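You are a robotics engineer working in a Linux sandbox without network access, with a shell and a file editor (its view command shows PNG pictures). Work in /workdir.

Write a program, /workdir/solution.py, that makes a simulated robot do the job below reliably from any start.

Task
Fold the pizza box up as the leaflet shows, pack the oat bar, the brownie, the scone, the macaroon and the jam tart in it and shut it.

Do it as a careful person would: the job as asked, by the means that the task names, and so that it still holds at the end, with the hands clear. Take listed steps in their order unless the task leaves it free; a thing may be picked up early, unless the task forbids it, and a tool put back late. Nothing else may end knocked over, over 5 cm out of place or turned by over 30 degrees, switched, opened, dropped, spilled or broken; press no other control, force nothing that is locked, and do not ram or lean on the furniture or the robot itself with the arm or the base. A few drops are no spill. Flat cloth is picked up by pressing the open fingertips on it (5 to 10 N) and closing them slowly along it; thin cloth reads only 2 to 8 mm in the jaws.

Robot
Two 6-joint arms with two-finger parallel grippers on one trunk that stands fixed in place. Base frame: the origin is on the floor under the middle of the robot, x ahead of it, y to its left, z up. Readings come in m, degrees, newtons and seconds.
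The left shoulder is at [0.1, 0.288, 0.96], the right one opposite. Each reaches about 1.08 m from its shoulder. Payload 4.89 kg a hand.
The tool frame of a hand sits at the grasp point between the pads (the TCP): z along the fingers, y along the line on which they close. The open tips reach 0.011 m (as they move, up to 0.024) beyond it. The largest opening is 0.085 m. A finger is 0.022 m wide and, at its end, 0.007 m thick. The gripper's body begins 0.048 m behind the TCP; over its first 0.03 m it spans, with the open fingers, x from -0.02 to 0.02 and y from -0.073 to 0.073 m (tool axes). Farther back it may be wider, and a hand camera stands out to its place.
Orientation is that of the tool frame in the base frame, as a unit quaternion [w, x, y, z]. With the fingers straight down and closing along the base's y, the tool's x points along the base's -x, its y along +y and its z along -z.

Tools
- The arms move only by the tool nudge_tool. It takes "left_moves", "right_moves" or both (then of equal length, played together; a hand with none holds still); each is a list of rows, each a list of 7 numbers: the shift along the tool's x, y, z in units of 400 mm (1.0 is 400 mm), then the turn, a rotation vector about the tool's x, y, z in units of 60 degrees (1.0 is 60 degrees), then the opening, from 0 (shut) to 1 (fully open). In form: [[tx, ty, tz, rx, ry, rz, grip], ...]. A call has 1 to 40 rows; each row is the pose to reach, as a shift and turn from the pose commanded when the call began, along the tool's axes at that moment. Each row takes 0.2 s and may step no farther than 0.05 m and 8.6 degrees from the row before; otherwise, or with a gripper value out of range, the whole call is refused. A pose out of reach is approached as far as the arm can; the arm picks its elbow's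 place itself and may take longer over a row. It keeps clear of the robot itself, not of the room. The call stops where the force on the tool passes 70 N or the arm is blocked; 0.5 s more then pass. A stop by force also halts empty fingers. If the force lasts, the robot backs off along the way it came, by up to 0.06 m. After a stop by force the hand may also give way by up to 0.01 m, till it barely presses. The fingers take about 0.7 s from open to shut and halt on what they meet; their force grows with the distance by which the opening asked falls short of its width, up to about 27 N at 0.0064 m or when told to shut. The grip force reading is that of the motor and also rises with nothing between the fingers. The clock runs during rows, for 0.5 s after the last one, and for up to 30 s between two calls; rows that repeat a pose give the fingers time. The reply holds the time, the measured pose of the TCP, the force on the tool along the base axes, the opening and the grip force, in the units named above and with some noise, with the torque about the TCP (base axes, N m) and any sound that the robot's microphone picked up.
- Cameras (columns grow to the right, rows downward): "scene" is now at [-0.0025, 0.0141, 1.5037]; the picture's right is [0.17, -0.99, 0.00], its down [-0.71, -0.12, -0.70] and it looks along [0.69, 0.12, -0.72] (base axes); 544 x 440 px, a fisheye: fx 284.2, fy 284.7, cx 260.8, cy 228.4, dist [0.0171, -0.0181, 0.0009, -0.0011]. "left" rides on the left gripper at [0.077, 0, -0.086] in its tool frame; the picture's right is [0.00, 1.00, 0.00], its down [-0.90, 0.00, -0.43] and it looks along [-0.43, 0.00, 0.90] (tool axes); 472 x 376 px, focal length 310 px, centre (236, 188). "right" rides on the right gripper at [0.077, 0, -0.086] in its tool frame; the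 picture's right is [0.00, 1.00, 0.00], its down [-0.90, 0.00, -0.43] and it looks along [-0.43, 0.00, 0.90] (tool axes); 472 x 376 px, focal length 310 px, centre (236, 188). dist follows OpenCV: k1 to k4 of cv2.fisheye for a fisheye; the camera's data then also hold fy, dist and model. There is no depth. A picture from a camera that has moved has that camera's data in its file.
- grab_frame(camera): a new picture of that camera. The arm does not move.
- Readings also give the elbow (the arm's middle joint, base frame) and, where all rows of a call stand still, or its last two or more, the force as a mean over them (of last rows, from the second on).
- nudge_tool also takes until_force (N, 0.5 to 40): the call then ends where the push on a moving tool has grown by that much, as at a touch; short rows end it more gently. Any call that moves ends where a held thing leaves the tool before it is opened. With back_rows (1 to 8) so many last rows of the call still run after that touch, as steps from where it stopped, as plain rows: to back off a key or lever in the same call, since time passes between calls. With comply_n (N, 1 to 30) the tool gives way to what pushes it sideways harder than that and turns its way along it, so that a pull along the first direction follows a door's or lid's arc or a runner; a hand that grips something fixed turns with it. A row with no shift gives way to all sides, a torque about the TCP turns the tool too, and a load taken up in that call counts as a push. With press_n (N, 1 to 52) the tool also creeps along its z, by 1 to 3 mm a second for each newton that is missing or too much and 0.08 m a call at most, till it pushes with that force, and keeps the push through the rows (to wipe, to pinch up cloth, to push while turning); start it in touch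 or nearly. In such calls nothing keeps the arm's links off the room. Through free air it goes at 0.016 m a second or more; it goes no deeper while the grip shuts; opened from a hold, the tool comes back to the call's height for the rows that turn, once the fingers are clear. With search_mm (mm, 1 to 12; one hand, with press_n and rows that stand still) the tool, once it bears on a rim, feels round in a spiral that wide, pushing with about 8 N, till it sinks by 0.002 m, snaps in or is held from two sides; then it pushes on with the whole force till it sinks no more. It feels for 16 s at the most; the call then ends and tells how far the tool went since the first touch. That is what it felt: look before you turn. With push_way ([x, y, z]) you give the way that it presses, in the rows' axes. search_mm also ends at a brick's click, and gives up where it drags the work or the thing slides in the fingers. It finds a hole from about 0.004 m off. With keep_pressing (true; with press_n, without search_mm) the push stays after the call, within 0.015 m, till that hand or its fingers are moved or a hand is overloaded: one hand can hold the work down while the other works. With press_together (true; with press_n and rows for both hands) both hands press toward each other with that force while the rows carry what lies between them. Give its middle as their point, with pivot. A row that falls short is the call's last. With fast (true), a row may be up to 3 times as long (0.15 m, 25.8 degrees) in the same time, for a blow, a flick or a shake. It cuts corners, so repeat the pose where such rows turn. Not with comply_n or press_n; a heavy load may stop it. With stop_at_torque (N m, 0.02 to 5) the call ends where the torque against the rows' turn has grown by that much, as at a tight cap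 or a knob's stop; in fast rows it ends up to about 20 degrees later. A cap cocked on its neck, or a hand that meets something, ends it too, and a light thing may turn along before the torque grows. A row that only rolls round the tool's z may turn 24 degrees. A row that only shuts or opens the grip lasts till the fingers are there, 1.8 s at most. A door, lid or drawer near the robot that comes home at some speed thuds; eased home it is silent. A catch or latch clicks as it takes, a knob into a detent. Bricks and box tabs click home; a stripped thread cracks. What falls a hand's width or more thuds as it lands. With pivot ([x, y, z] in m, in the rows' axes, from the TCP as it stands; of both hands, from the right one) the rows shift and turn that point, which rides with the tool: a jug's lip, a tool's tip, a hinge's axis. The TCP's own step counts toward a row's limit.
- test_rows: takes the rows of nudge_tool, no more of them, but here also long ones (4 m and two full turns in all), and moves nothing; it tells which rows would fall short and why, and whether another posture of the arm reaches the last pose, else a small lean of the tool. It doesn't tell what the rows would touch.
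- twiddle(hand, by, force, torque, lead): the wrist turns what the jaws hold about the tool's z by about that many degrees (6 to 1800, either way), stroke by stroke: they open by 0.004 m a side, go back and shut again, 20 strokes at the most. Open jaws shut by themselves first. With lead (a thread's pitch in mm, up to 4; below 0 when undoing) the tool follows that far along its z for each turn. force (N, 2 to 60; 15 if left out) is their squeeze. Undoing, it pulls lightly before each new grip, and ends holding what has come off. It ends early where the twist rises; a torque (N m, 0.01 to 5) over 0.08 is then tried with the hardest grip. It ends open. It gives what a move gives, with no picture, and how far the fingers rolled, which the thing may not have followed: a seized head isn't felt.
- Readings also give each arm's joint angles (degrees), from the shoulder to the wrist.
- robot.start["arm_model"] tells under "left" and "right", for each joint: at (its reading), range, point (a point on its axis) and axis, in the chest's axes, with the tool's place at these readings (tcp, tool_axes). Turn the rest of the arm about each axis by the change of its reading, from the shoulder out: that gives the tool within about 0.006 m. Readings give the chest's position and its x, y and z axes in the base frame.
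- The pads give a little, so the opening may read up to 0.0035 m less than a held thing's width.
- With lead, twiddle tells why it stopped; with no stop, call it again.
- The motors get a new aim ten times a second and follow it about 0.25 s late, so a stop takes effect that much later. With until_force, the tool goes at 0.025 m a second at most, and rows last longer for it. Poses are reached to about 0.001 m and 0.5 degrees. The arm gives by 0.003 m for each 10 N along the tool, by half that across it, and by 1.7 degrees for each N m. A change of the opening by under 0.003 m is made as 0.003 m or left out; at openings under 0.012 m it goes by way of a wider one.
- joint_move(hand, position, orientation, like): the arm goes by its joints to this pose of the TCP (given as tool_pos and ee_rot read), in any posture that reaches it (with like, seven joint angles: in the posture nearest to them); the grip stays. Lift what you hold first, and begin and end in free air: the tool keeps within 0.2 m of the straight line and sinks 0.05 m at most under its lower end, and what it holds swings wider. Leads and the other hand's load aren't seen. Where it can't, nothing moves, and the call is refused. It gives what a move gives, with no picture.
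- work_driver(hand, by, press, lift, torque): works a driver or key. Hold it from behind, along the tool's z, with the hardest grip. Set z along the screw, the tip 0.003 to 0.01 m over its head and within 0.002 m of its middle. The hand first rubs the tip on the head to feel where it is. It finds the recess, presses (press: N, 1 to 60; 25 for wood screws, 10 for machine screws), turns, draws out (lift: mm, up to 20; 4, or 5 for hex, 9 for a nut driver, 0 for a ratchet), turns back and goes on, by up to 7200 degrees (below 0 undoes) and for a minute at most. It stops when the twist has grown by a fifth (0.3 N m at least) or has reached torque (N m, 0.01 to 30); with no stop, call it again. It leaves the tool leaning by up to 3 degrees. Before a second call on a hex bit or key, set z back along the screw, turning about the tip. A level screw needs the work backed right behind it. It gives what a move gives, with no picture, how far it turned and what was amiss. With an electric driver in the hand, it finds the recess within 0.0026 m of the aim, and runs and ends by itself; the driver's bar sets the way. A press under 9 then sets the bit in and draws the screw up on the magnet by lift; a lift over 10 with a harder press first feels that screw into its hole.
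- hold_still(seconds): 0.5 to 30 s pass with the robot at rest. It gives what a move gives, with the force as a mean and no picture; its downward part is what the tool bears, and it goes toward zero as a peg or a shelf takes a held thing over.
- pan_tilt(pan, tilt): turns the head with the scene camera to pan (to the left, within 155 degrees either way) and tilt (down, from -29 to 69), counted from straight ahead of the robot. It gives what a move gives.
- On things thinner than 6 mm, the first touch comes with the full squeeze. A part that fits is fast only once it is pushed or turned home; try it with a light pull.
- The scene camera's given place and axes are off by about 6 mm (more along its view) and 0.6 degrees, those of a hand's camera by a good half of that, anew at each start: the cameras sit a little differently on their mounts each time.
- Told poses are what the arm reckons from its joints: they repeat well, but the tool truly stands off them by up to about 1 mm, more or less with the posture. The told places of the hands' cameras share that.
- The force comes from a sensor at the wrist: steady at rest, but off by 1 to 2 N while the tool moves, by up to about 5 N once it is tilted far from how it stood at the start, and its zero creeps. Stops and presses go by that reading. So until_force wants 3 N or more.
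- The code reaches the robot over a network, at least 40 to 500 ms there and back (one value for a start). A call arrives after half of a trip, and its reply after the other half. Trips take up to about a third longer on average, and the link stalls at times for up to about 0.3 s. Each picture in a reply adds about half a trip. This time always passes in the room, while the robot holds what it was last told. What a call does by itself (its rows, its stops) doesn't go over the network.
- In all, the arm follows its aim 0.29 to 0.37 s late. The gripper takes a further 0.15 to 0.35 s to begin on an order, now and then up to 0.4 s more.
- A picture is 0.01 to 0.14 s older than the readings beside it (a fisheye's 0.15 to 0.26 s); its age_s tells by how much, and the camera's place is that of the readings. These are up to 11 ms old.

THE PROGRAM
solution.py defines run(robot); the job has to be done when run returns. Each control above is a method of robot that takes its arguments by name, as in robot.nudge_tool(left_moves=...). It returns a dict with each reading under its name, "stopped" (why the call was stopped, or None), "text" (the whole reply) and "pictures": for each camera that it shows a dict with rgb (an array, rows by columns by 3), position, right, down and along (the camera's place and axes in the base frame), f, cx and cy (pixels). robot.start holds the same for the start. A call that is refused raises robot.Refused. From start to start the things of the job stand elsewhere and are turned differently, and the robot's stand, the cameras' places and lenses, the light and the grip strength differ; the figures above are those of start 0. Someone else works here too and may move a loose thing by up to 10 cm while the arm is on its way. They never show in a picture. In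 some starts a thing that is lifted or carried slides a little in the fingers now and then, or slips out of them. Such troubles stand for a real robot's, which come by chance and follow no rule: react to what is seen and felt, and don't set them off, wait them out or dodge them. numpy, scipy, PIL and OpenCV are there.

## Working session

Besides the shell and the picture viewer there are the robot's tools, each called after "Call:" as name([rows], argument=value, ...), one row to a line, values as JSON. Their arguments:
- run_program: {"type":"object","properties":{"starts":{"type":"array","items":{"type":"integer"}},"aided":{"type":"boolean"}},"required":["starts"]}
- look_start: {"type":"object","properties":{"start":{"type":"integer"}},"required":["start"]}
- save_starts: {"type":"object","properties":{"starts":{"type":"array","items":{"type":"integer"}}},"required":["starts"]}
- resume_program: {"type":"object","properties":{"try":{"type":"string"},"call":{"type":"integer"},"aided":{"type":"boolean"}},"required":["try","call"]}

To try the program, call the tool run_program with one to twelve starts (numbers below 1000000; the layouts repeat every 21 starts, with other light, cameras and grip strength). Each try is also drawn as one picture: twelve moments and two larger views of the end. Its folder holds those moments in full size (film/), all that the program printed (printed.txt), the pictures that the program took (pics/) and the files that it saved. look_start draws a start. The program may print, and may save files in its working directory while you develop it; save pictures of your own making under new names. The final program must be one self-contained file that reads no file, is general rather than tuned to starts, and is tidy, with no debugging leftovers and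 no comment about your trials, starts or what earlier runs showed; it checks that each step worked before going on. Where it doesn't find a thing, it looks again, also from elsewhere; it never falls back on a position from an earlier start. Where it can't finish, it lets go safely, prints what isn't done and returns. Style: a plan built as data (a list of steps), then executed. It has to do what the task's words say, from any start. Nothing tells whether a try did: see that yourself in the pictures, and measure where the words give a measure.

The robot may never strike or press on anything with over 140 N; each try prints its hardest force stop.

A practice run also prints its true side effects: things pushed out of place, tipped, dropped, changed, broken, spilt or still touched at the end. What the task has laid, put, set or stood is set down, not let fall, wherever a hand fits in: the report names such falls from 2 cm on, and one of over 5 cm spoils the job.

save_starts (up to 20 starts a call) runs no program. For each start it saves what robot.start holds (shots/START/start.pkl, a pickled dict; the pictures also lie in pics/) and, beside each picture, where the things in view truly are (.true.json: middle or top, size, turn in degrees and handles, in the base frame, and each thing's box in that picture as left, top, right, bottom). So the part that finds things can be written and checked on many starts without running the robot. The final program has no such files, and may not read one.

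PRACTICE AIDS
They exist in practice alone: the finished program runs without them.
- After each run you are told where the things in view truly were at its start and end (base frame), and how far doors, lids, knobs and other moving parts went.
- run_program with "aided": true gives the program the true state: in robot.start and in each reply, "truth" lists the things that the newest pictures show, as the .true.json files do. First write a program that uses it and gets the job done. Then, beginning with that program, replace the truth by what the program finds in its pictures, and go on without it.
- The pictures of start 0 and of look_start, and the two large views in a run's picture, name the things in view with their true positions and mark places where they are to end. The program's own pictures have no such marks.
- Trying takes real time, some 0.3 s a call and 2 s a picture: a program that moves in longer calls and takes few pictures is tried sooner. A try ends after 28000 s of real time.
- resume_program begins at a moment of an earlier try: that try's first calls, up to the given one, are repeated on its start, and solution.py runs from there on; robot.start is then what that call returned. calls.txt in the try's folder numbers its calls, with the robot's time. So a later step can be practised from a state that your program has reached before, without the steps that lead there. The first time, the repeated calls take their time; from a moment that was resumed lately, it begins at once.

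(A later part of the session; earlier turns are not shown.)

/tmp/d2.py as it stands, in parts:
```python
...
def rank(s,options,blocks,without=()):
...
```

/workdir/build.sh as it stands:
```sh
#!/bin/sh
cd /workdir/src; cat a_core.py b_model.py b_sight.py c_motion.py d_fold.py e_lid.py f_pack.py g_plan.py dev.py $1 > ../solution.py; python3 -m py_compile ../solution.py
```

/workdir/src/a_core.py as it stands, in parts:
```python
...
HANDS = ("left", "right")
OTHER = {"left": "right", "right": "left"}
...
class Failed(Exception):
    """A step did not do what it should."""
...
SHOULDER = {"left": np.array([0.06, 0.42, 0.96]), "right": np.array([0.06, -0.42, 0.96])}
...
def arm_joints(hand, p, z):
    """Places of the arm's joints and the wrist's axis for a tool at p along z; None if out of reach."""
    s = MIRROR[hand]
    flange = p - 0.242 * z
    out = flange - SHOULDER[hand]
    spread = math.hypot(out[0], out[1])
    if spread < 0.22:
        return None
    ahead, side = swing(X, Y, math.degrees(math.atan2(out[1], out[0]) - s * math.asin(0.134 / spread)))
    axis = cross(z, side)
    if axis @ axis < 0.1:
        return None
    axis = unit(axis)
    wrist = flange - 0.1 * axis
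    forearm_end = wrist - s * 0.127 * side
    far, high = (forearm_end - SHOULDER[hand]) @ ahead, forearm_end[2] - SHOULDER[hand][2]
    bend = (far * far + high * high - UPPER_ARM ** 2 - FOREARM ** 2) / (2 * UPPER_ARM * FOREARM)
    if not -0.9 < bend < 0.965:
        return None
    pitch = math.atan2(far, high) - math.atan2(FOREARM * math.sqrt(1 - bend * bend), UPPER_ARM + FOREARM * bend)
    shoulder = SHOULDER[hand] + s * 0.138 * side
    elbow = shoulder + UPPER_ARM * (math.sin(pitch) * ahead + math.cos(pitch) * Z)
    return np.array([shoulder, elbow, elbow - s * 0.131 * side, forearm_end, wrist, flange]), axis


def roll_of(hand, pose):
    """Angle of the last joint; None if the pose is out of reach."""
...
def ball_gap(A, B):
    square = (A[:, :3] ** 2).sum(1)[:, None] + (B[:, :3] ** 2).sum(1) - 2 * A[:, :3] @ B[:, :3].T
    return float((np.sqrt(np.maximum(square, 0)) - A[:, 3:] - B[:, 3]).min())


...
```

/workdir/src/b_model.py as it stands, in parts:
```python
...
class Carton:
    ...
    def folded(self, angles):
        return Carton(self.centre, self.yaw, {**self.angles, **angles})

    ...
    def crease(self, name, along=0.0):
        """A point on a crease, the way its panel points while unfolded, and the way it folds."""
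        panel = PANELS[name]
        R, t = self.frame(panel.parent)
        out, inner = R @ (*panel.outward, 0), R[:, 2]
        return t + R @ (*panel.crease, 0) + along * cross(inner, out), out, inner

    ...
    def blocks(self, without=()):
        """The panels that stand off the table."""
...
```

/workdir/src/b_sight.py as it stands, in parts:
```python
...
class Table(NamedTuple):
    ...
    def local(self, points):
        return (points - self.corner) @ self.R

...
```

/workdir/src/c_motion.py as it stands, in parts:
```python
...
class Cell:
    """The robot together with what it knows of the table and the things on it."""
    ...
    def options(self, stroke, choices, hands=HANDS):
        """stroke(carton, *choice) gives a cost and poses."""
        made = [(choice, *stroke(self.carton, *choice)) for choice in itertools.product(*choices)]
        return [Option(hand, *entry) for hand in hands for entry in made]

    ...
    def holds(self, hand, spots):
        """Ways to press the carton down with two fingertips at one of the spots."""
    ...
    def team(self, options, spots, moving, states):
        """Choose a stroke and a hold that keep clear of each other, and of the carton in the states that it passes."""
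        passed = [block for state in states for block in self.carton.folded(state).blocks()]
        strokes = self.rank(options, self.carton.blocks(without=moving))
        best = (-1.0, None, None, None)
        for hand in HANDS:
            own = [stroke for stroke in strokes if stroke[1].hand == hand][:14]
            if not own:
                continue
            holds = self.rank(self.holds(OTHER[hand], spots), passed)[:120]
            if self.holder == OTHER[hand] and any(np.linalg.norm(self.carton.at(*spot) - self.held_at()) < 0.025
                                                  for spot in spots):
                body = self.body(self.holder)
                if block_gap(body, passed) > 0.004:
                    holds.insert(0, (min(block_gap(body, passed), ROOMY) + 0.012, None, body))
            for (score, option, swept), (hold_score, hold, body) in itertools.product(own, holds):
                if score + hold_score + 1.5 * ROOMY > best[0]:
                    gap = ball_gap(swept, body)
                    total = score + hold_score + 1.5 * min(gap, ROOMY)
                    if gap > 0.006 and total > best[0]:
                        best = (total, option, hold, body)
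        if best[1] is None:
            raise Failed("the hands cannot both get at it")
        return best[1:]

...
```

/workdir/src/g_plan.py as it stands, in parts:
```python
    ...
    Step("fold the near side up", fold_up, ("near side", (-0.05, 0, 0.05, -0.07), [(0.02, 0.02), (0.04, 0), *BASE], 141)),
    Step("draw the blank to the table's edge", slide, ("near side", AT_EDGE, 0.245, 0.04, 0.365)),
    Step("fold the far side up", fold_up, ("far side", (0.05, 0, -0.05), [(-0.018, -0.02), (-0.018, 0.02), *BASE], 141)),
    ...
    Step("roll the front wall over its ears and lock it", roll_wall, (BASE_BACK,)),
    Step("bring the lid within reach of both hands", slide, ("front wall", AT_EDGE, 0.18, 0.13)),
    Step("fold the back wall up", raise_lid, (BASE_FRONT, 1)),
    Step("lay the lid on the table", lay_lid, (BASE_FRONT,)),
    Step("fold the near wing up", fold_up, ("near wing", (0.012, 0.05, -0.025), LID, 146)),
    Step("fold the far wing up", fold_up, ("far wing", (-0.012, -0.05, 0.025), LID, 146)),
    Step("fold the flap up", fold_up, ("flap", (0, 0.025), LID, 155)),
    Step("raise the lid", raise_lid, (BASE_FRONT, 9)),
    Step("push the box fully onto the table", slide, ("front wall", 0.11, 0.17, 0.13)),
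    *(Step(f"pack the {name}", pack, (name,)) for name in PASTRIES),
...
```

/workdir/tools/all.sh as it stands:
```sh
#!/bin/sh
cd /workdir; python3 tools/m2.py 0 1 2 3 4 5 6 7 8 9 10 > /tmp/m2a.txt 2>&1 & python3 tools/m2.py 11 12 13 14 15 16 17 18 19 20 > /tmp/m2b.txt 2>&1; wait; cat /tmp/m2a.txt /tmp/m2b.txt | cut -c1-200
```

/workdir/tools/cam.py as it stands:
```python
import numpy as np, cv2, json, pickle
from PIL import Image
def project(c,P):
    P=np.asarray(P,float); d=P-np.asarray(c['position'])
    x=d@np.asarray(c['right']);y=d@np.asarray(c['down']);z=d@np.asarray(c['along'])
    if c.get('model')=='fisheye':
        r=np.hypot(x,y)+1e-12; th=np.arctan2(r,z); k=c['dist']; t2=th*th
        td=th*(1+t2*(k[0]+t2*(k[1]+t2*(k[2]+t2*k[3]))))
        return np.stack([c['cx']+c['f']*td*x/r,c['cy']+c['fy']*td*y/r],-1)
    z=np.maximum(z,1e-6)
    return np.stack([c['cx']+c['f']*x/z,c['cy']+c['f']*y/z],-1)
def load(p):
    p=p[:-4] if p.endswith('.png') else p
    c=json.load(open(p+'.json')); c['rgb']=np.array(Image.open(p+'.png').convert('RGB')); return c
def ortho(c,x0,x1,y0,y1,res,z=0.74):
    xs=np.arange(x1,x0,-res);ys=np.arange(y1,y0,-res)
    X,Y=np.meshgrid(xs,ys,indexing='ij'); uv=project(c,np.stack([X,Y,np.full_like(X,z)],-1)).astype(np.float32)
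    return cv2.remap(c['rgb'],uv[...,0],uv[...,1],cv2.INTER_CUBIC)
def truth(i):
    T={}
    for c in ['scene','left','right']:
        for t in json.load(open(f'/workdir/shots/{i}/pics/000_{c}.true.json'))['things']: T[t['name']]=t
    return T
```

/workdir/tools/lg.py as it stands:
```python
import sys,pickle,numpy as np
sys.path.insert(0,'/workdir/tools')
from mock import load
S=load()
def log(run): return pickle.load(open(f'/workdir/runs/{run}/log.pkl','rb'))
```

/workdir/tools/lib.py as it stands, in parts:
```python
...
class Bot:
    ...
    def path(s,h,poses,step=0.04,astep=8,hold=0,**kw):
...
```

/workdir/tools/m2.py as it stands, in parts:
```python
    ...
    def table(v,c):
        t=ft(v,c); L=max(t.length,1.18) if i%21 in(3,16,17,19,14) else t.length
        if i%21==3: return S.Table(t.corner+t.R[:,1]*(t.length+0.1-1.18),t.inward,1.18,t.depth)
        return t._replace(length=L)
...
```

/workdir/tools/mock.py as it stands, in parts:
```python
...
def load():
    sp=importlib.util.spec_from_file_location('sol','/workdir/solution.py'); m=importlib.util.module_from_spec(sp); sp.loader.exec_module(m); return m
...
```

```bash
cd /workdir && sed -i 's/if not -0.9 < bend < 0.965/if not -0.925 < bend < 0.965/' src/a_core.py && sed -i 's/0.245, 0.04, 0.365/0.245, 0.04, 0.375/' src/g_plan.py && ./build.sh && python3 tools/m2.py 14v | cut -c1-150
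```

```text
T48 cpu0.4 find the blank r(0, 0, 1)g48 []
T122 cpu1.0 fold the near side up l(-0.07, 5, 0, 1)H23 l(-0.05, 28, 0, 1)H44 [(51, 79), (40, 69), (26, 70)]
T146 cpu0.3 draw the blank to the table's edge r(0, 0, 1)g59 [(41, 70), (36, 60)]
T232 cpu1.0 fold the far side up r(0.05, 0, 0, -1)H29 r(0.05, 0, 15, -1)k40 [(31, 50), (30, 49), (25, 55)]
T257 cpu0.1 fold the far front ear in r(1,)k26 []
T305 cpu0.3 fold the near front ear in l(-1,)H33 [(34, 49)]
14 FAILED fold the near back ear in the hands cannot both get at it []
```

```bash
cd /workdir && cat > /tmp/d3.py <<'E'
print(i,'box',cell.carton.centre.round(3),cell.table.local(cell.carton.centre).round(3),cell.carton.yaw)
def team(s,options,spots,moving,states):
    passed=[b for state in states for b in s.carton.folded(state).blocks()]
    strokes=s.rank(options,s.carton.blocks(without=moving))
    print('strokes',[(o.hand[0],o.choice,round(sc*1000)) for sc,o,_ in strokes[:8]])
    for o in options[:8]:
        print('   ',o.hand,o.choice,[roll_of(o.hand,p) and round(roll_of(o.hand,p)) for p in o.poses])
    for h in HANDS:
        hs=s.rank(s.holds(h,spots),passed); print(h,'holds',len(hs),[ (o.choice,round(max([ball_gap(sw,b) for _,_,b in hs] or [-1])*1000)) for _,o,sw in strokes[:4] if o.hand!=h])
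    raise Failed('x')
Cell.team=team
try: st.action(cell,*st.arguments)
except Failed as e: print(e)
E
FROM='fold the near back' DIAG=/tmp/d3.py python3 tools/m2.py 14 | cut -c1-330
```

```text
14 box [ 0.484 -0.476  0.74 ] [0.093 0.621 0.   ] -44.9617050992376
strokes []
    left (1,) [None, None, None, None, None, None, None]
    left (-1,) [None, None, None, None, None, None, None]
    right (1,) [-91, None, -134, -164, 165, 131, -175]
    right (-1,) [89, None, 46, 16, -15, -49, 5]
left holds 68 []
right holds 233 []
x
```

```bash
cd /workdir && sed -i 's/0.245, 0.04, 0.375/0.245, 0.04, 0.39/' src/g_plan.py && ./build.sh && python3 tools/m2.py 14v | cut -c1-150
```

```text
T48 cpu0.4 find the blank r(0, 0, 1)g48 []
T122 cpu1.0 fold the near side up l(-0.07, 5, 0, 1)H23 l(-0.05, 28, 0, 1)H44 [(51, 79), (40, 69), (26, 70)]
T145 cpu0.3 draw the blank to the table's edge r(0, 0, 1)g59 [(41, 70), (37, 66)]
T233 cpu0.9 fold the far side up r(-0.05, -8, 0, -1)H33 r(-0.05, -12, -15, -1)k17 [(39, 57), (39, 54), (28, 54)]
T281 cpu0.2 fold the far front ear in r(1,)H18 [(31, 64)]
T329 cpu0.3 fold the near front ear in l(-1,)H32 [(37, 116)]
T377 cpu0.2 fold the near back ear in r(-1,)H14 [(28, 53)]
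T413 cpu0.2 fold the far back ear in r(1,)k39 [(30, 57)]
T493 cpu0.6 stand the front wall up l(0, 0, 12, 1)H46 l(22, 28, 1)H40 [(20, 83), (37, 110)]
T552 cpu0.6 roll the front wall over its ears and lock it r(0.04, 12, 1)H36 [(29, 61)]
T580 cpu0.3 bring the lid within reach of both hands r(0, 0, 1)g65 [(54, 82), (59, 66)]
T630 cpu0.6 fold the back wall up r(-35, 65, 0)H35 [(22, 50), (8, 58)]
T643 cpu0.4 lay the lid on the table r(0, 0, 1)k49 [(27, 65)]
14 FAILED fold the near wing up the hands cannot both get at it []
```

```bash
cd /workdir && FROM='fold the near wing' DIAG=/tmp/d3.py python3 tools/m2.py 14 | cut -c1-330; cat > /tmp/d4.py <<'E'
c=cell.carton
print(i,'box',c.centre.round(3),cell.table.local(c.centre).round(3),'board',cell.table.local(cell.fixtures['board'].centre).round(3),cell.fixtures['board'].half.round(3))
for n in ('near wing','far wing','flap'):
    p=c.crease(n)[0]; print('  ',n,p.round(3),[round(np.linalg.norm((p-SHOULDER[h])[:2]),3) for h in HANDS])
E
FROM='fold the near wing' DIAG=/tmp/d4.py python3 tools/m2.py 14 3 16 20 10 12
```

```text
14 box [ 0.505 -0.405  0.74 ] [0.058 0.686 0.   ] -44.9617050992376
strokes [('l', (-0.025, 0, 0, 1), 18), ('l', (-0.025, 0, 0, -1), 18), ('l', (-0.025, 5, 0, 1), 14), ('l', (-0.025, 5, 0, -1), 14), ('l', (0.012, 0, -12, 1), 13), ('l', (0.012, 0, -12, -1), 13), ('l', (-0.025, 0, -12, 1), 11), ('l', (-0.025, 0, -12, -1), 11)]
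    left (0.012, 0, 0, 1) [None, -26, None]
    left (0.012, 0, 0, -1) [None, 154, None]
    left (0.012, 0, -12, 1) [-23, -23, -23]
    left (0.012, 0, -12, -1) [157, 157, 157]
    left (0.012, 0, 12, 1) [None, None, None]
    left (0.012, 0, 12, -1) [None, None, None]
    left (0.012, 0, -24, 1) [-21, -21, -21]
    left (0.012, 0, -24, -1) [159, 159, 159]
left holds 44 []
right holds 116 [((-0.025, 0, 0, 1), -63), ((-0.025, 0, 0, -1), -63), ((-0.025, 5, 0, 1), -63), ((-0.025, 5, 0, -1), -63)]
x
14 box [ 0.505 -0.405  0.74 ] [0.058 0.686 0.   ] board [0.198 1.023 0.018] [0.132 0.088 0.02 ]
   near wing [ 0.275 -0.512  0.741] [np.float64(0.957), np.float64(0.234)]
   far wing [ 0.399 -0.635  0.741] [np.float64(1.108), np.float64(0.401)]
   flap [ 0.272 -0.638  0.741] [np.float64(1.079), np.float64(0.304)]
3 box [ 0.632 -0.266  0.74 ] [0.058 0.665 0.   ] board [0.166 0.978 0.018] [0.13  0.086 0.02 ]
   near wing [ 0.403 -0.374  0.741] [np.float64(0.865), np.float64(0.346)]
   far wing [ 0.527 -0.496  0.741] [np.float64(1.028), np.float64(0.473)]
   flap [ 0.401 -0.5    0.741] [np.float64(0.981), np.float64(0.35)]
16 box [ 0.628 -0.269  0.74 ] [0.058 0.647 0.   ] board [0.174 0.972 0.018] [0.128 0.086 0.02 ]
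   near wing [ 0.4   -0.381  0.741] [np.float64(0.87), np.float64(0.343)]
   far wing [ 0.526 -0.501  0.741] [np.float64(1.032), np.float64(0.473)]
   flap [ 0.4   -0.507  0.741] [np.float64(0.987), np.float64(0.351)]
20 box [ 0.624 -0.283  0.74 ] [0.058 0.737 0.   ] board [0.201 1.039 0.018] [0.084 0.137 0.02 ]
   near wing [ 0.394 -0.39   0.741] [np.float64(0.876), np.float64(0.336)]
   far wing [ 0.518 -0.513  0.741] [np.float64(1.039), np.float64(0.467)]
   flap [ 0.391 -0.516  0.741] [np.float64(0.993), np.float64(0.345)]
10 box [0.623 0.13  0.74 ] [0.058 0.667 0.   ] board [0.226 0.946 0.018] [0.084 0.13  0.02 ]
   near wing [ 0.536 -0.108  0.741] [np.float64(0.711), np.float64(0.569)]
   far wing [ 0.71  -0.108  0.741] [np.float64(0.838), np.float64(0.721)]
   flap [ 0.623 -0.199  0.741] [np.float64(0.837), np.float64(0.605)]
12 box [0.641 0.096 0.74 ] [0.058 0.622 0.   ] board [0.183 0.922 0.018] [0.131 0.08  0.02 ]
   near wing [ 0.558 -0.144  0.741] [np.float64(0.752), np.float64(0.57)]
   far wing [ 0.732 -0.141  0.741] [np.float64(0.875), np.float64(0.728)]
   flap [ 0.647 -0.234  0.741] [np.float64(0.878), np.float64(0.615)]
```

```bash
cd /workdir && sed -i 's/AT_EDGE, 0.18, 0.13/AT_EDGE, 0.13, 0.13/; s/0.11, 0.17, 0.13/0.11, 0.14, 0.13/; s/(0.012, 0.05, -0.025), LID/(0.012, 0.05, -0.025, -0.05), LID/; s/(-0.012, -0.05, 0.025), LID/(-0.012, -0.05, 0.025, 0.05), LID/' src/g_plan.py && ./build.sh && FROM='bring the lid' python3 tools/m2.py 14v | cut -c1-150
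```

```text
T28 cpu0.3 bring the lid within reach of both hands r(0, 0, 1)g65 [(54, 82), (37, 56)]
T76 cpu0.9 fold the back wall up r(-35, 56, 0)H92 [(14, 59), (12, 72)]
T91 cpu0.5 lay the lid on the table r(0, 0, 1)k72 [(27, 66)]
14 FAILED fold the near wing up the hands cannot both get at it []
```

```bash
cd /workdir && cat > /tmp/d3.py <<'E'
print(i,'box',cell.carton.centre.round(3),cell.table.local(cell.carton.centre).round(3),cell.carton.yaw)
def team(s,options,spots,moving,states):
    passed=[b for state in states for b in s.carton.folded(state).blocks()]
    strokes=s.rank(options,s.carton.blocks(without=moving))
    for h in HANDS:
        hs=s.rank(s.holds(OTHER[h],spots),passed); own=[x for x in strokes if x[1].hand==h]
        res=sorted([(round(max([ball_gap(sw,b) for _,_,b in hs] or [-1])*1000),k,o.choice) for k,(_,o,sw) in enumerate(own)],reverse=True)
        print(h,'strokes',len(own),'holds',len(hs),res[:8])
    raise Failed('x')
Cell.team=team
try: st.action(cell,*st.arguments)
except Failed as e: print(e)
E
FROM='fold the near wing' DIAG=/tmp/d3.py python3 tools/m2.py 14 | cut -c1-400;FROM='fold the near wing' DIAG=/tmp/d4.py python3 tools/m2.py 14
```

```text
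14 box [ 0.54 -0.37  0.74] [0.058 0.736 0.   ] -44.9617050992376
left strokes 88 holds 166 [(66, 83, (-0.05, 5, -34, -1)), (63, 87, (-0.05, -8, -34, 1)), (55, 73, (-0.05, 0, -34, 1)), (51, 82, (-0.05, 5, -34, 1)), (51, 65, (-0.05, 5, -24, -1)), (50, 51, (-0.05, 0, -24, -1)), (48, 80, (-0.025, 5, -34, -1)), (48, 74, (-0.05, -8, -24, 1))]
right strokes 40 holds 74 [(13, 35, (0.05, -8, -34, -1)), (13, 34, (0.05, -8, -34, 1)), (10, 26, (0.012, 5, -34, 1)), (10, 14, (0.012, -8, -24, 1)), (4, 10, (0.012, 0, -34, 1)), (3, 15, (0.012, -8, -24, -1)), (-2, 12, (-0.025, 5, -24, 1)), (-3, 2, (-0.025, -8, -12, 1))]
x
14 box [ 0.54 -0.37  0.74] [0.058 0.736 0.   ] board [0.198 1.023 0.018] [0.132 0.088 0.02 ]
   near wing [ 0.311 -0.477  0.741] [np.float64(0.931), np.float64(0.257)]
   far wing [ 0.434 -0.6    0.741] [np.float64(1.086), np.float64(0.415)]
   flap [ 0.308 -0.603  0.741] [np.float64(1.052), np.float64(0.308)]
```

```bash
cd /workdir && sed -i 's/own = \[stroke for stroke in strokes if stroke\[1\].hand == hand\]\[:14\]/own = [stroke for stroke in strokes if stroke[1].hand == hand]/; s/spots), passed)\[:120\]/spots), passed)/' src/c_motion.py && ./build.sh && FROM='fold the near wing' python3 tools/m2.py 14v | cut -c1-150
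```

```text
T65 cpu1.3 fold the near wing up l(-0.05, 0, -12, -1)H25 l(-0.05, 0, -15, -1)k24 [(9, 60), (9, 60), (9, 60)]
T144 cpu0.8 fold the far wing up r(-0.012, 0, 0, -1)H24 r(-0.05, 0, 0, -1)k31 [(59, 68), (58, 67), (51, 78)]
T197 cpu0.5 fold the flap up r(0, 0, 0, 1)k25 r(0, 0, 0, 1)k25 [(49, 78), (52, 78)]
T244 cpu0.9 raise the lid r(-35, 56, 90)H78 [(9, 59), (25, 59)]
T268 cpu0.3 push the box fully onto the table r(0, 0, 1)g65 [(39, 54), (52, 133)]
T300 cpu1.2 pack the oat bar r(90, 0, 0, -1, 0, 0)g16 [(46, 60)]
T334 cpu1.2 pack the brownie r(90, 0, 0, 1, 0, 0)g16 [(52, 133)]
T364 cpu2.6 pack the scone r(120, 0, 0, -1, 0, 0)g10 [(52, 133)]
T398 cpu3.0 pack the macaroon r(60, 0, 0, 1, 0, 0)g13 [(45, 61)]
T432 cpu3.3 pack the jam tart r(150, 0, 0, 1, 0, 0)g16 [(52, 133)]
T477 cpu0.7 shut the lid [(61, 102), (85, 81)]
T484 cpu0.0 take the hands away []
14 ok sim 484 calls 323 cpu 16 looks 19 weakest [(9, 60), (9, 60), (9, 60)]
```

```bash
cd /workdir && (tools/all.sh > /tmp/all.txt 2>&1 &)
```

```text
(no output)
```

Call:
run_program(starts=[10,20], aided=true)

```text
start 10: the program ran to its end; ended at 1197 s after 463 calls; force stops 0; side effects: bake scone on the floor; bake scone was dropped, not set down; picture: runs/042_start10/film.png
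truly, at the start (base frame, m): pizza box middle [0.763, 0.003, 0.741], turned -180.0 degrees; oat bar middle [0.866, 0.435, 0.76], turned -18.0 degrees; pizza box inside top [0.763, 0.001, 0.743], turned -180.0 degrees; brownie middle [0.769, 0.458, 0.762], turned -98.0 degrees; scone middle [0.883, 0.345, 0.763], turned -84.0 degrees; macaroon middle [0.797, 0.363, 0.763], turned 166.0 degrees; jam tart middle [0.712, 0.386, 0.76], turned 166.0 degrees; pizza box right back ear middle [0.648, -0.119, 0.741], turned to 0.0 degrees (shut 90.0, open 0.0); pizza box right side middle [0.647, 0.002, 0.741], turned to 0.0 degrees (shut 90.0, open 0.0); pizza box right lid wing middle [0.658, -0.24, 0.741], turned to 0.0 degrees (shut 90.0, open 0.0); pizza box back wall middle [0.764, -0.119, 0.741], turned to -0.0 degrees (shut 90.0, open 0.0); pizza box right front ear middle [0.646, 0.124, 0.741], turned to -0.0 degrees (shut 90.0, open 0.0); pizza box lid middle [0.765, -0.236, 0.741], turned to 0.0 degrees (shut 90.0, open 0.0); pizza box front wall middle [0.763, 0.124, 0.741], turned to -0.0 degrees (shut 90.0, open 0.0); serving board middle [0.807, 0.406, 0.745], turned -104.0 degrees
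truly, at the end (base frame, m): pizza box middle [0.687, 0.13, 0.741], turned 180.0 degrees; oat bar middle [0.688, 0.074, 0.753], turned 0.0 degrees; pizza box inside top [0.687, 0.128, 0.743], turned 180.0 degrees; brownie middle [0.689, 0.124, 0.755], turned 90.0 degrees; scone middle [0.308, -0.112, 0.011], turned -93.0 degrees; macaroon middle [0.797, 0.363, 0.763], turned 166.0 degrees; jam tart middle [0.712, 0.386, 0.76], turned 166.0 degrees; pizza box right lid wing middle [0.598, -0.071, 0.845], turned to 85.1 degrees (shut 90.0, open 0.0); pizza box right back ear middle [0.623, 0.037, 0.767], turned to 90.3 degrees (shut 90.0, open 0.0); pizza box lid middle [0.687, -0.08, 0.827], turned to -0.6 degrees (shut 90.0, open 0.0); pizza box right side middle [0.595, 0.13, 0.767], turned to 89.0 degrees (shut 90.0, open 0.0); pizza box back wall middle [0.687, 0.013, 0.757], turned to 37.6 degrees (shut 90.0, open 0.0); pizza box left back ear middle [0.751, 0.037, 0.767], turned to 90.3 degrees (shut 90.0, open 0.0); pizza box left lid wing middle [0.777, -0.071, 0.845], turned to 79.9 degrees (shut 90.0, open 0.0); pizza box lid flap middle [0.687, -0.14, 0.899], turned to 89.9 degrees (shut 90.0, open 0.0); pizza box wall top middle [0.687, 0.223, 0.792], turned to 85.2 degrees (shut 90.0, open 0.0)
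truly, parts that move: pizza box right back ear turns from 90 (shut) to 0 (open) degrees: 0 at the start, -1 to 152.7 on the way, 90.3 at the end; pizza box right side turns from 90 (shut) to 0 (open) degrees: 0 at the start, 0 to 137.1 on the way, 89 at the end; pizza box right lid wing turns from 90 (shut) to 0 (open) degrees: 0 at the start, -2.4 to 143.6 on the way, 85.1 at the end; pizza box back wall turns from 90 (shut) to 0 (open) degrees: -0 at the start, -0.1 to 37.6 on the way, 37.6 at the end; pizza box right front ear turns from 90 (shut) to 0 (open) degrees: -0 at the start, -5.2 to 148.2 on the way, 89.6 at the end; pizza box lid turns from 90 (shut) to 0 (open) degrees: 0 at the start, -1.2 to 0.1 on the way, -0.6 at the end; pizza box front wall turns from 90 (shut) to 0 (open) degrees: -0 at the start, -0.2 to 93.1 on the way, 89.4 at the end; pizza box wall top turns from 90 (shut) to 0 (open) degrees: -0 at the start, -0 to 91.1 on the way, 85.2 at the end
T0 c0 find the blank
     err [-0.7 -0.3] 0.1 top 0.7397 table [ 0.577 -0.541] 1.18 0.467
T65 c26 fold the near side up
    pried near side left 5.9 0.1
    pried near side left 13.6 13.3
    lifted 17.9
    pushed near side left 7.2
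T163 c68 draw the blank to the table's edge
T200 c83 fold the far side up
    pried far side left 12.8 13.2
    lifted 11.4
    pushed far side left 6.9
T268 c109 fold the far front ear in
    ear far front ear left 0.0036 [ 2.2 12.  -0.9]
T296 c117 fold the near front ear in
    ear near front ear left 0.0032 [ 0.6 13.5  1.9]
T334 c127 fold the near back ear in
    ear near back ear right 0.0032 [-1.9  0.8 -4.8]
T392 c144 fold the far back ear in
    ear far back ear right 0.0032 [ 0.1 -8.5  0.7]
T424 c154 stand the front wall up
    pried inner wall left 12.1 19.5
    lifted 21.7
    front left 5.4
T508 c188 roll the front wall over its ears and lock it
    rolled left -0.02 0.0096 [0.3 8.6 7.1]
    top 0 30 0.0044 0.0092 0
    top 0 50 0.0026 0.0096 0
    top 0.125 52 0.0008 0.0112 2
T595 c210 bring the lid within reach of both hands
T620 c222 fold the back wall up
    raised right 10.2435
T670 c236 lay the lid on the table
    laid right [-0.9  0.7  1.7]
T688 c242 fold the near wing up
    pried near wing right 10.7 12.0
    lifted 11.2
    pushed near wing right 5.3
T762 c271 fold the far wing up
    pried far wing right 13.8 13.4
    lifted 11.6
    pushed far wing right 5.5
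T820 c291 fold the flap up
    pried flap right 15.2 15.9
    lifted 17.4
    pushed flap right 3.5
T881 c311 raise the lid
    raised right 2.832
T932 c327 push the box fully onto the table
T955 c341 pack the oat bar
    pack oat bar left (90, 0, 0, 1, 0, 0)
    carried 0.0648 1.6
    down [-0.      0.0001  0.0008] [0.5 0.2 0.6]
T1012 c368 pack the brownie
    pack brownie left (0, 0, 0, 1, 0, 0.15)
    carried 0.04 2.4
    down [ 0.0003 -0.0001  0.0004] [ 0.3  0.5 -0.3]
T1074 c398 pack the scone
    pack scone left (270, 0, 0, -1, 0, 0)
pack the scone: it slipped out of the fingers
pack the scone: it is out of reach
pack the scone: it is out of reach
pack the scone: it is out of reach
pack the scone: it is out of reach
Not done: pack the scone; pack the macaroon; pack the jam tart; shut the lid; take the hands away

start 20: the program ran to its end; ended at 1547 s after 559 calls; force stops 1, the hardest at 70 N; side effects: none; picture: runs/042_start20/film.png
truly, at the start (base frame, m): pizza box middle [0.631, -0.38, 0.741], turned 142.0 degrees; oat bar middle [0.858, -0.182, 0.76], turned 149.0 degrees; pizza box inside top [0.63, -0.381, 0.743], turned 142.0 degrees; brownie middle [0.947, -0.228, 0.762], turned 69.0 degrees; scone middle [0.862, -0.091, 0.763], turned 83.0 degrees; macaroon middle [0.942, -0.128, 0.763], turned -27.0 degrees; jam tart middle [1.019, -0.17, 0.76], turned -27.0 degrees; leaflet middle [0.752, -0.639, 0.888], turned -135.0 degrees; pizza box left back ear middle [0.648, -0.547, 0.741], turned to 0.0 degrees (shut 90.0, open 0.0); pizza box left side middle [0.723, -0.452, 0.741], turned to 0.0 degrees (shut 90.0, open 0.0); pizza box back wall middle [0.556, -0.475, 0.741], turned to -0.0 degrees (shut 90.0,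 open 0.0); pizza box left lid wing middle [0.565, -0.636, 0.741], turned to 0.0 degrees (shut 90.0, open 0.0); pizza box lid middle [0.484, -0.567, 0.741], turned to 0.0 degrees (shut 90.0, open 0.0); pizza box left front ear middle [0.798, -0.355, 0.741], turned to -0.0 degrees (shut 90.0, open 0.0); pizza box right back ear middle [0.464, -0.403, 0.741], turned to 0.0 degrees (shut 90.0, open 0.0); pizza box right side middle [0.539, -0.308, 0.741], turned to 0.0 degrees (shut 90.0, open 0.0)
truly, at the end (base frame, m): pizza box middle [0.695, -0.272, 0.741], turned 134.0 degrees; oat bar middle [0.655, -0.311, 0.753], turned 135.0 degrees; pizza box inside top [0.693, -0.273, 0.743], turned 134.0 degrees; brownie middle [0.694, -0.277, 0.755], turned 134.0 degrees; scone middle [0.66, -0.234, 0.756], turned 75.0 degrees; macaroon middle [0.735, -0.31, 0.756], turned -46.0 degrees; jam tart middle [0.733, -0.232, 0.753], turned 14.0 degrees; pizza box wall top middle [0.762, -0.207, 0.792], turned to 85.6 degrees (shut 90.0, open 0.0); pizza box front wall middle [0.764, -0.204, 0.767], turned to 89.4 degrees (shut 90.0, open 0.0); pizza box inner wall middle [0.759, -0.209, 0.767], turned to 93.6 degrees (shut 90.0, open 0.0); pizza box right side middle [0.631, -0.206, 0.767], turned to 89.0 degrees (shut 90.0, open 0.0); pizza box left side middle [0.759, -0.338, 0.767], turned to 89.0 degrees (shut 90.0, open 0.0); serving board middle [0.922, -0.167, 0.745], turned 63.0 degrees; pizza box right back ear middle [0.584, -0.29, 0.767], turned to 91.2 degrees (shut 90.0, open 0.0); pizza box left back ear middle [0.673, -0.382, 0.767], turned to 90.7 degrees (shut 90.0, open 0.0); pizza box back wall middle [0.61, -0.354, 0.755], turned to 31.7 degrees (shut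 90.0, open 0.0)
truly, parts that move: pizza box left back ear turns from 90 (shut) to 0 (open) degrees: 0 at the start, -4.7 to 152.4 on the way, 90.7 at the end; pizza box left side turns from 90 (shut) to 0 (open) degrees: 0 at the start, 0 to 136.8 on the way, 89 at the end; pizza box back wall turns from 90 (shut) to 0 (open) degrees: -0 at the start, -0.4 to 87.6 on the way, 31.7 at the end; pizza box left lid wing turns from 90 (shut) to 0 (open) degrees: 0 at the start, 0 to 142.5 on the way, 84.5 at the end; pizza box lid turns from 90 (shut) to 0 (open) degrees: 0 at the start, -18 to 0.1 on the way, -18 at the end; pizza box left front ear turns from 90 (shut) to 0 (open) degrees: -0 at the start, -4.7 to 147.3 on the way, 89.6 at the end; pizza box right back ear turns from 90 (shut) to 0 (open) degrees: 0 at the start, -2.4 to 153.1 on the way, 91.2 at the end; pizza box right side turns from 90 (shut) to 0 (open) degrees: 0 at the start, 0 to 135.6 on the way, 89 at the end
7 -3.4  1.2]
T310 c108 fold the near front ear in
    ear near front ear left 0.003 [ 1.7  2.3 -1.9]
T374 c124 fold the near back ear in
    ear near back ear right 0.0033 [ 5.5  6.2 -0.5]
T436 c141 fold the far back ear in
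    ear far back ear right 0.0033 [-8.  -0.6  4.3]
T474 c151 stand the front wall up
    pried inner wall left 7.9 16.7
    lifted 18.2
    front left 4.8
T582 c186 roll the front wall over its ears and lock it
    rolled right 0.04 0.0092 [0.6 2.1 2.3]
    top 0 30 0.002 0.0092 0
    top 0 50 0.0015 0.0092 0
    top 0.125 52 -0.0014 0.0107 2
T670 c216 bring the lid within reach of both hands
T696 c228 fold the back wall up
    raised right 10.6442
T738 c241 lay the lid on the table
    laid right [-0.1  0.4  1.7]
T756 c247 fold the near wing up
    pried near wing left 11.9 12.7
    lifted 11.0
    pushed near wing left 5.0
T846 c275 fold the far wing up
    pried far wing right 12.0 15.4
    lifted 8.9
    pushed far wing right 4.9
T925 c304 fold the flap up
    pried flap right 6.6 17.4
    lifted 3.1
    pushed flap right 3.4
T988 c324 raise the lid
    raised right 3.245
T1037 c340 push the box fully onto the table
T1070 c355 pack the oat bar
    pack oat bar right (90, 0, 0, -1, 0, 0.15)
    carried 0.0644 2.9
    down [ 0.0004 -0.      0.0001] [-1.2  0.   1.1]
T1125 c381 pack the brownie
    pack brownie right (90, 12, 0, -1, 0, 0)
    carried 0.0385 2.1
    down [ 0.0004 -0.0001  0.0004] [-1.5  0.5  0. ]
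T1195 c414 pack the scone
    pack scone right (60, 0, 0, -1, 0, 0)
    carried 0.0425 4.5
    down [0.0001 0.0001 0.0002] [-1.2 -0.1  2.4]
T1264 c445 pack the macaroon
    pack macaroon right (0, -12, 0, 1, 0, 0)
    carried 0.0433 9.0
    down [ 0.      0.0001 -0.0002] [-1.1  0.1  0.7]
T1323 c472 pack the jam tart
    pack jam tart right (210, 24, 12, -1, 0, 0)
    carried 0.0411 2.1
    down [0.0004 0.0004 0.0005] [-1.5  0.2  0.3]
T1397 c505 shut the lid
    hood left [ 0.0021  0.     -0.0039]
shut the lid: the right hand was stopped: stopped in row 32 (left hand): the force on the tool passed its limit at 70 N (the readings are from after the stop); the commanded pose is now the measured one
    hood right [ 0.0023  0.0005 -0.002 ]
shut the lid: the left hand was stopped: out of reach
shut the lid: the hands cannot both get at the lid
    hood right [ 0.0012  0.0005 -0.0026]
shut the lid: the left hand was stopped: out of reach
shut the lid: the left hand was stopped: out of reach
Not done: shut the lid; take the hands away
```

```bash
cd /workdir && cat /tmp/all.txt | cut -c1-100 | grep -v ' ok '; grep -n '== pack the scone' -A32 runs/042_start10/trace.txt | cut -c1-230 | grep -v 'true' ; python3 - <<'E'
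import sys; sys.path.insert(0,'tools')
from lg import *
from PIL import Image
L=log('042_start10'); ks=[i for i,e in enumerate(L) if e['step'].startswith('pack')]
print([(i,L[i]['camera'],L[i]['step'][9:12]) for i in ks])
E
```

```text
486:== pack the scone
487-399 1075.4 pan_tilt head_view<pack
488-400 1076.6 hold_still wait<head_view<pack
489-401  grab_frame _view<head_view<pack
490-402 1079.6 left travel<seek<pack n9  p[0.8705, 0.3465, 0.9515] F[-0.3, -0.6, 0.2] w0.0853 g0.0 oF[0.0, 1.0, -0.0]  
491-403  grab_frame _view<spot_pastries<seek<pack
492-404 1087.5 left travel<alone<move_pastry<pack n19  p[0.883, 0.3452, 0.8529] F[-0.1, -0.2, 0.2] w0.0684 g0.1 oF[-0.0, 0.0, 0.0]  
493-405  grab_frame _view<spot_pastries<move_pastry<pack
494-406 1089.4 left move_pastry<pack n4  p[0.8827, 0.3449, 0.8071] F[0.6, 0.7, 0.0] w0.0684 g0.0 oF[-0.0, 0.0, 0.0]  
495-407 1093.5 left move_pastry<pack n17 {'until_force': 3.5} p[0.8826, 0.3451, 0.7733] F[0.5, 0.4, 0.5] w0.0684 g0.0 oF[0.0, -0.0, -0.0]  
496-408 1095.5 left squeeze<move_pastry<pack n4  p[0.8826, 0.3451, 0.7733] F[0.1, 0.3, 0.5] w0.0516 g0.2 oF[0.0, 0.0, 0.0]  
497-squeeze 0.052 0.0516 0.2
498-409 1097.7 left squeeze<move_pastry<pack n4  p[0.8826, 0.3452, 0.7733] F[0.5, 0.5, 0.4] w0.0508 g0.0 oF[0.0, 0.0, 0.0]  
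499-squeeze 0.051 0.0508 0.0
500-410 1099.8 left squeeze<move_pastry<pack n4  p[0.8826, 0.3451, 0.7733] F[0.4, 0.7, 0.6] w0.05 g0.1 oF[-0.0, 0.0, 0.0]  
501-squeeze 0.05 0.05 0.1
502-411 1101.8 left squeeze<move_pastry<pack n4  p[0.8826, 0.3451, 0.7733] F[0.3, 0.5, 0.6] w0.0492 g0.0 oF[0.0, 0.0, 0.0]  
503-squeeze 0.049 0.0492 0.0
504-412 1104.0 left squeeze<move_pastry<pack n4  p[0.8826, 0.3452, 0.7734] F[0.5, 0.4, 0.6] w0.048 g0.2 oF[-0.0, 1.0, 0.0]  
505-squeeze 0.048 0.048 0.2
506-413 1106.1 left squeeze<move_pastry<pack n4  p[0.8826, 0.3448, 0.7737] F[-0.2, -0.4, 3.3] w0.0416 g7.8 oF[0.0, -0.0, 0.0]  
507-squeeze 0.047 0.0416 7.8
508-414 1106.9 left move_pastry<pack n21  p[0.8831, 0.345, 0.788] F[0.6, 0.6, -0.2] w0.048 g0.6 oF[-0.0, 0.0, 0.0] stopped in row 1 (left hand): the held thing left the tool; the commanded pose is now the measured one 
509-415 1108.3 left back_out<withdraw n3  p[0.8836, 0.3452, 0.8396] F[0.2, 0.0, -1.0] w0.048 g0.4 oF[-0.0, -0.0, 0.0]  
510-416 1112.7 left park<find_again n18  p[0.4405, 0.4196, 1.24] F[0.4, 0.3, -0.6] w0.048 g0.5 oF[-0.0, 0.0, -0.0]  
511-417 1114.6 right park<find_again n6  p[0.4397, -0.4204, 1.2399] F[0.1, -0.1, 0.0] w0.0853 g0.1 oF[0.0, 1.0, -1.0]  
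512-418 1115.8 pan_tilt head_view<find_again
513-419 1117.1 hold_still wait<head_view<find_again
514-420  grab_frame _view<head_view<find_again
515-421 1121.2 left travel<look<find_again n13  p[0.6222, 0.123, 0.9518] F[0.4, 0.4, -0.3] w0.0848 g0.1 oF[0.0, -0.0, -0.0]  ['heard: thud']
516-422  grab_frame _view<look<find_again
517-     look 60 left ok moved [-0.1 -1.5] err [ 0.  -2.1] 0.1 
518-423 1122.7 pan_tilt head_view<pack
[(42, 'scene', 'oat'), (43, 'left', 'oat'), (44, 'left', 'oat'), (45, 'left', 'oat'), (46, 'scene', 'oat'), (47, 'left', 'oat'), (48, 'left', 'oat'), (49, 'scene', 'bro'), (50, 'left', 'bro'), (51, 'left', 'bro'), (52, 'left', 'bro'), (53, 'scene', 'bro'), (54, 'left', 'bro'), (55, 'left', 'bro'), (56, 'scene', 'sco'), (57, 'left', 'sco'), (58, 'left', 'sco'), (59, 'scene', 'sco'), (60, 'left', 'sco'), (61, 'scene', 'sco'), (62, 'left', 'sco'), (63, 'scene', 'sco'), (64, 'left', 'sco'), (65, 'scene', 'sco'), (66, 'left', 'sco'), (67, 'scene', 'sco'), (68, 'right', 'sco'), (69, 'scene', 'sco'), (70, 'right', 'sco'), (71, 'scene', 'sco'), (72, 'left', 'sco'), (73, 'scene', 'sco'), (74, 'right', 'sco')]
```

```bash
cd /workdir && grep -n '== shut' -A32 runs/042_start20/trace.txt | cut -c1-260; grep -A200 '== pack the oat' runs/042_start20/trace.txt | grep -E '^squeeze|==' | tr '\n' ';' | sed 's/squeeze//g' | cut -c1-1500
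```

```text
626:== shut the lid
627-506 1401.2 right travel<look<swing_lid<shut_lid n13  p[0.6026, -0.2843, 0.9519] F[-1.0, 0.2, 0.3] w0.0851 g0.1 oF[1.0, 0.0, -1.0]  
628-507  grab_frame _view<look<swing_lid<shut_lid
629-     look 78 right ok moved [-0.4 -1.4] err [-0.1 -1.4] 0.7 {'bw': 37}
630-508 1406.6 left travel<swing_lid<shut_lid n17  p[0.7449, -0.2135, 0.8643] F[0.8, -0.2, -0.6] w0.0 g35.2 oF[-1.0, 0.0, 0.0]  
631-509  grab_frame _view<glance<swing_lid<shut_lid
632-510 1408.8 left swing_lid<shut_lid n3  p[0.7483, -0.2125, 0.8209] F[0.3, -0.4, -0.2] w0.0 g35.2 oF[-1.0, 0.0, 0.0]  
633-511 1411.4 left press<swing_lid<shut_lid n8 {'press_n': 22, 'keep_pressing': True} p[0.7496, -0.212, 0.8129] F[-2.6, 2.9, 21.6] w0.0 g35.4 oF[-1.0, 0.0, 0.0]  
634-512 1419.7 right swing_lid<shut_lid n35  p[0.5017, -0.4723, 0.7894] F[-2.4, 1.6, -0.3] w0.0 g25.6 oF[-2.0, 2.0, 21.0]  
635-513 1426.9 right swing_lid<shut_lid n40  p[0.5977, -0.3754, 0.8542] F[-4.8, 1.3, 5.8] w0.0 g26.2 oF[-0.0, 3.0, 6.0] stopped in row 32 (left hand): the force on the tool passed its limit at 70 N (the readings are from after the stop); the commanded pose is 
636-514 1429.9 left back_out<withdraw n10  p[0.759, -0.2024, 0.8269] F[0.3, 0.1, -0.8] w0.0 g0.1 oF[-3.0, 0.0, 4.0]  
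637-515 1431.1 left back_out<withdraw n1  p[0.7591, -0.2022, 0.8327] F[0.7, -0.2, -0.5] w0.0 g0.1 oF[-3.0, 0.0, 4.0]  
638-516 1436.0 left park<find_again n20  p[0.3312, 0.1517, 1.2417] F[0.7, 0.1, -0.3] w0.0 g0.1 oF[-3.0, 0.0, 4.0]  
639-517 1440.7 right park<find_again n18  p[0.3289, -0.6896, 1.2379] F[-0.9, 0.4, 0.3] w0.0 g25.9 oF[1.0, 0.0, 0.0]  
640-518 1442.1 pan_tilt head_view<find_again
641-519 1443.6 hold_still wait<head_view<find_again
642-520  grab_frame _view<head_view<find_again
643-521 1453.3 right travel<look<find_again n40  p[0.5047, -0.4254, 1.0676] F[-1.4, 0.3, 0.7] w0.0851 g0.0 oF[1.0, -1.0, 0.0]  
644-522 1459.7 right travel<look<find_again n27  p[0.6264, -0.2402, 0.9493] F[-1.7, 0.5, 1.4] w0.0851 g0.0 oF[0.0, -0.0, -1.0]  
645-523  grab_frame _view<look<find_again
646-     true {'bw': 32}
647-     look 81 right ok moved [2.7 0.9] err [-0.3 -0.9] 0.5 
648-524 1465.9 right travel<look<swing_lid<shut_lid n21  p[0.6195, -0.2659, 0.9519] F[-0.8, 0.5, 0.4] w0.0851 g0.2 oF[1.0, 0.0, -0.0]  
649-525  grab_frame _view<look<swing_lid<shut_lid
650-     look 82 right ok moved [ 0.7 -0.4] err [ 0.4 -1.3] 0.5 {'bw': 23}
651-526 1471.4 right travel<swing_lid<shut_lid n19  p[0.7729, -0.1979, 0.8659] F[-0.9, 0.2, 1.2] w0.0 g35.6 oF[1.0, 0.0, -0.0]  
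652-527  grab_frame _view<glance<swing_lid<shut_lid
653-528 1473.6 right swing_lid<shut_lid n3  p[0.7731, -0.198, 0.819] F[-0.7, 0.5, 1.1] w0.0 g35.1 oF[1.0, 0.0, -0.0]  
654-529 1476.2 right press<swing_lid<shut_lid n8 {'press_n': 22, 'keep_pressing': True} p[0.7743, -0.197, 0.8136] F[-1.5, 0.2, 22.6] w0.0 g33.7 oF[1.0, 0.0, -0.0]  
655-530 1480.0 left swing_lid<shut_lid n26  p[0.4406, -0.0979, 0.9668] F[0.7, 0.6, 0.8] w0.0 g0.0 oF[-1.0, 1.0, 22.0]  ['left hand out of reach, approached as far as the arm can: row 13 (row 13: the arm would meet the other arm; short by 0.025 m and 3.0 degree
656-531 1483.0 right back_out<withdraw n10  p[0.7731, -0.1981, 0.8193] F[-0.7, 0.5, 0.5] w0.0 g35.2 oF[1.0, 1.0, 0.0]  
657-532 1484.2 right back_out<withdraw n1  p[0.7729, -0.1981, 0.8256] F[-1.2, 0.0, 0.3] w0.0 g35.8 oF[0.0, 0.0, 0.0]  
658-533 1487.6 left park<find_again n12  p[0.3293, 0.1506, 1.2402] F[1.2, 0.3, -0.3] w0.0 g0.1 oF[-1.0, 0.0, 1.0]  
== pack the oat bar; 0.068 0.0684 0.1; 0.067 0.0673 0.1; 0.066 0.0659 0.0; 0.065 0.0655 0.6; 0.064 0.0648 3.0;== pack the brownie; 0.048 0.0485 0.0; 0.047 0.0477 0.1; 0.046 0.0462 0.1; 0.045 0.0455 0.8; 0.044 0.0429 0.7; 0.043 0.0433 1.3; 0.042 0.0425 0.5; 0.041 0.0411 1.1; 0.04 0.0403 1.1; 0.039 0.0385 2.6;== pack the scone; 0.052 0.0522 0.1; 0.051 0.0511 0.1; 0.05 0.0503 0.1; 0.049 0.0496 0.8; 0.048 0.0481 0.8; 0.047 0.0459 1.4; 0.046 0.0462 1.1; 0.045 0.0444 1.9; 0.044 0.0425 3.8;== pack the macaroon; 0.046 0.0459 0.0; 0.045 0.0451 0.1; 0.044 0.0444 0.2; 0.043 0.044 1.9; 0.042 0.0477 0.1; 0.041 0.0433 8.8;== pack the jam tart; 0.051 0.0511 0.1; 0.05 0.0503 0.0; 0.049 0.0492 0.0; 0.048 0.0485 0.0; 0.047 0.0474 0.5; 0.046 0.0451 1.2; 0.045 0.044 1.5; 0.044 0.0433 1.5; 0.043 0.0433 1.5; 0.042 0.0429 1.4; 0.041 0.0411 2.6;
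```

```bash
cd /workdir && cat > tools/show.py <<'E'
"""show.py RUN out.png cols scale i j k ... : montage of logged views"""
import sys; sys.path.insert(0,'/workdir/tools')
import pickle,numpy as np
from PIL import Image,ImageDraw
run,out,cols,sc=sys.argv[1:5]; cols=int(cols); sc=float(sc); L=pickle.load(open(f'/workdir/runs/{run}/log.pkl','rb'))
ims=[]
for k in map(int,sys.argv[5:]):
    im=Image.fromarray(np.asarray(L[k]['picture']['rgb'],np.uint8)); im=im.resize((int(im.width*sc),int(im.height*sc)),Image.LANCZOS)
    ImageDraw.Draw(im).text((3,3),f"{k} {L[k]['camera']} t{L[k]['t']}",fill=(255,255,0)); ims.append(im)
w=max(i.width for i in ims);h=max(i.height for i in ims); W=Image.new('RGB',(w*cols,h*((len(ims)+cols-1)//cols)))
for k,im in enumerate(ims): W.paste(im,(w*(k%cols),h*(k//cols)))
W.save(out)
E
python3 tools/show.py 042_start10 view/a.png 3 1.0 45 52 57 58 59 60; python3 - <<'E'
import sys; sys.path.insert(0,'tools')
from lg import *
L=log('042_start10')
for k in (58,59,60,61,62): print(k,L[k]['t'],{a:b for a,b in L[k]['truth'].get('scone',{}).items() if a in('centre','yaw','size','foot_top_z','tilt')})
print(L[58]['truth']['scone'])
E
```

```text
58 1087.5 {'centre': [0.883, 0.345, 0.763], 'size': [0.05, 0.051, 0.025], 'yaw': -84.0, 'tilt': 0, 'foot_top_z': [0.75, 0.775]}
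59 1117.1 {'centre': [0.441, 0.42, 1.227], 'size': [0.05, 0.051, 0.025], 'yaw': -67.0, 'tilt': 1, 'foot_top_z': [1.214, 1.24]}
60 1121.2 {'centre': [0.308, -0.112, 0.011], 'size': [0.05, 0.051, 0.025], 'yaw': -93.0, 'tilt': 173, 'foot_top_z': [-0.005, 0.028]}
61 1123.9 {'centre': [0.308, -0.112, 0.011], 'size': [0.05, 0.051, 0.025], 'yaw': -93.0, 'tilt': 173, 'foot_top_z': [-0.005, 0.028]}
62 1126.8 {'centre': [0.308, -0.112, 0.011], 'size': [0.05, 0.051, 0.025], 'yaw': -93.0, 'tilt': 173, 'foot_top_z': [-0.005, 0.028]}
{'name': 'scone', 'centre': [0.883, 0.345, 0.763], 'size': [0.05, 0.051, 0.025], 'yaw': -84.0, 'tilt': 0, 'foot_top_z': [0.75, 0.775]}
```

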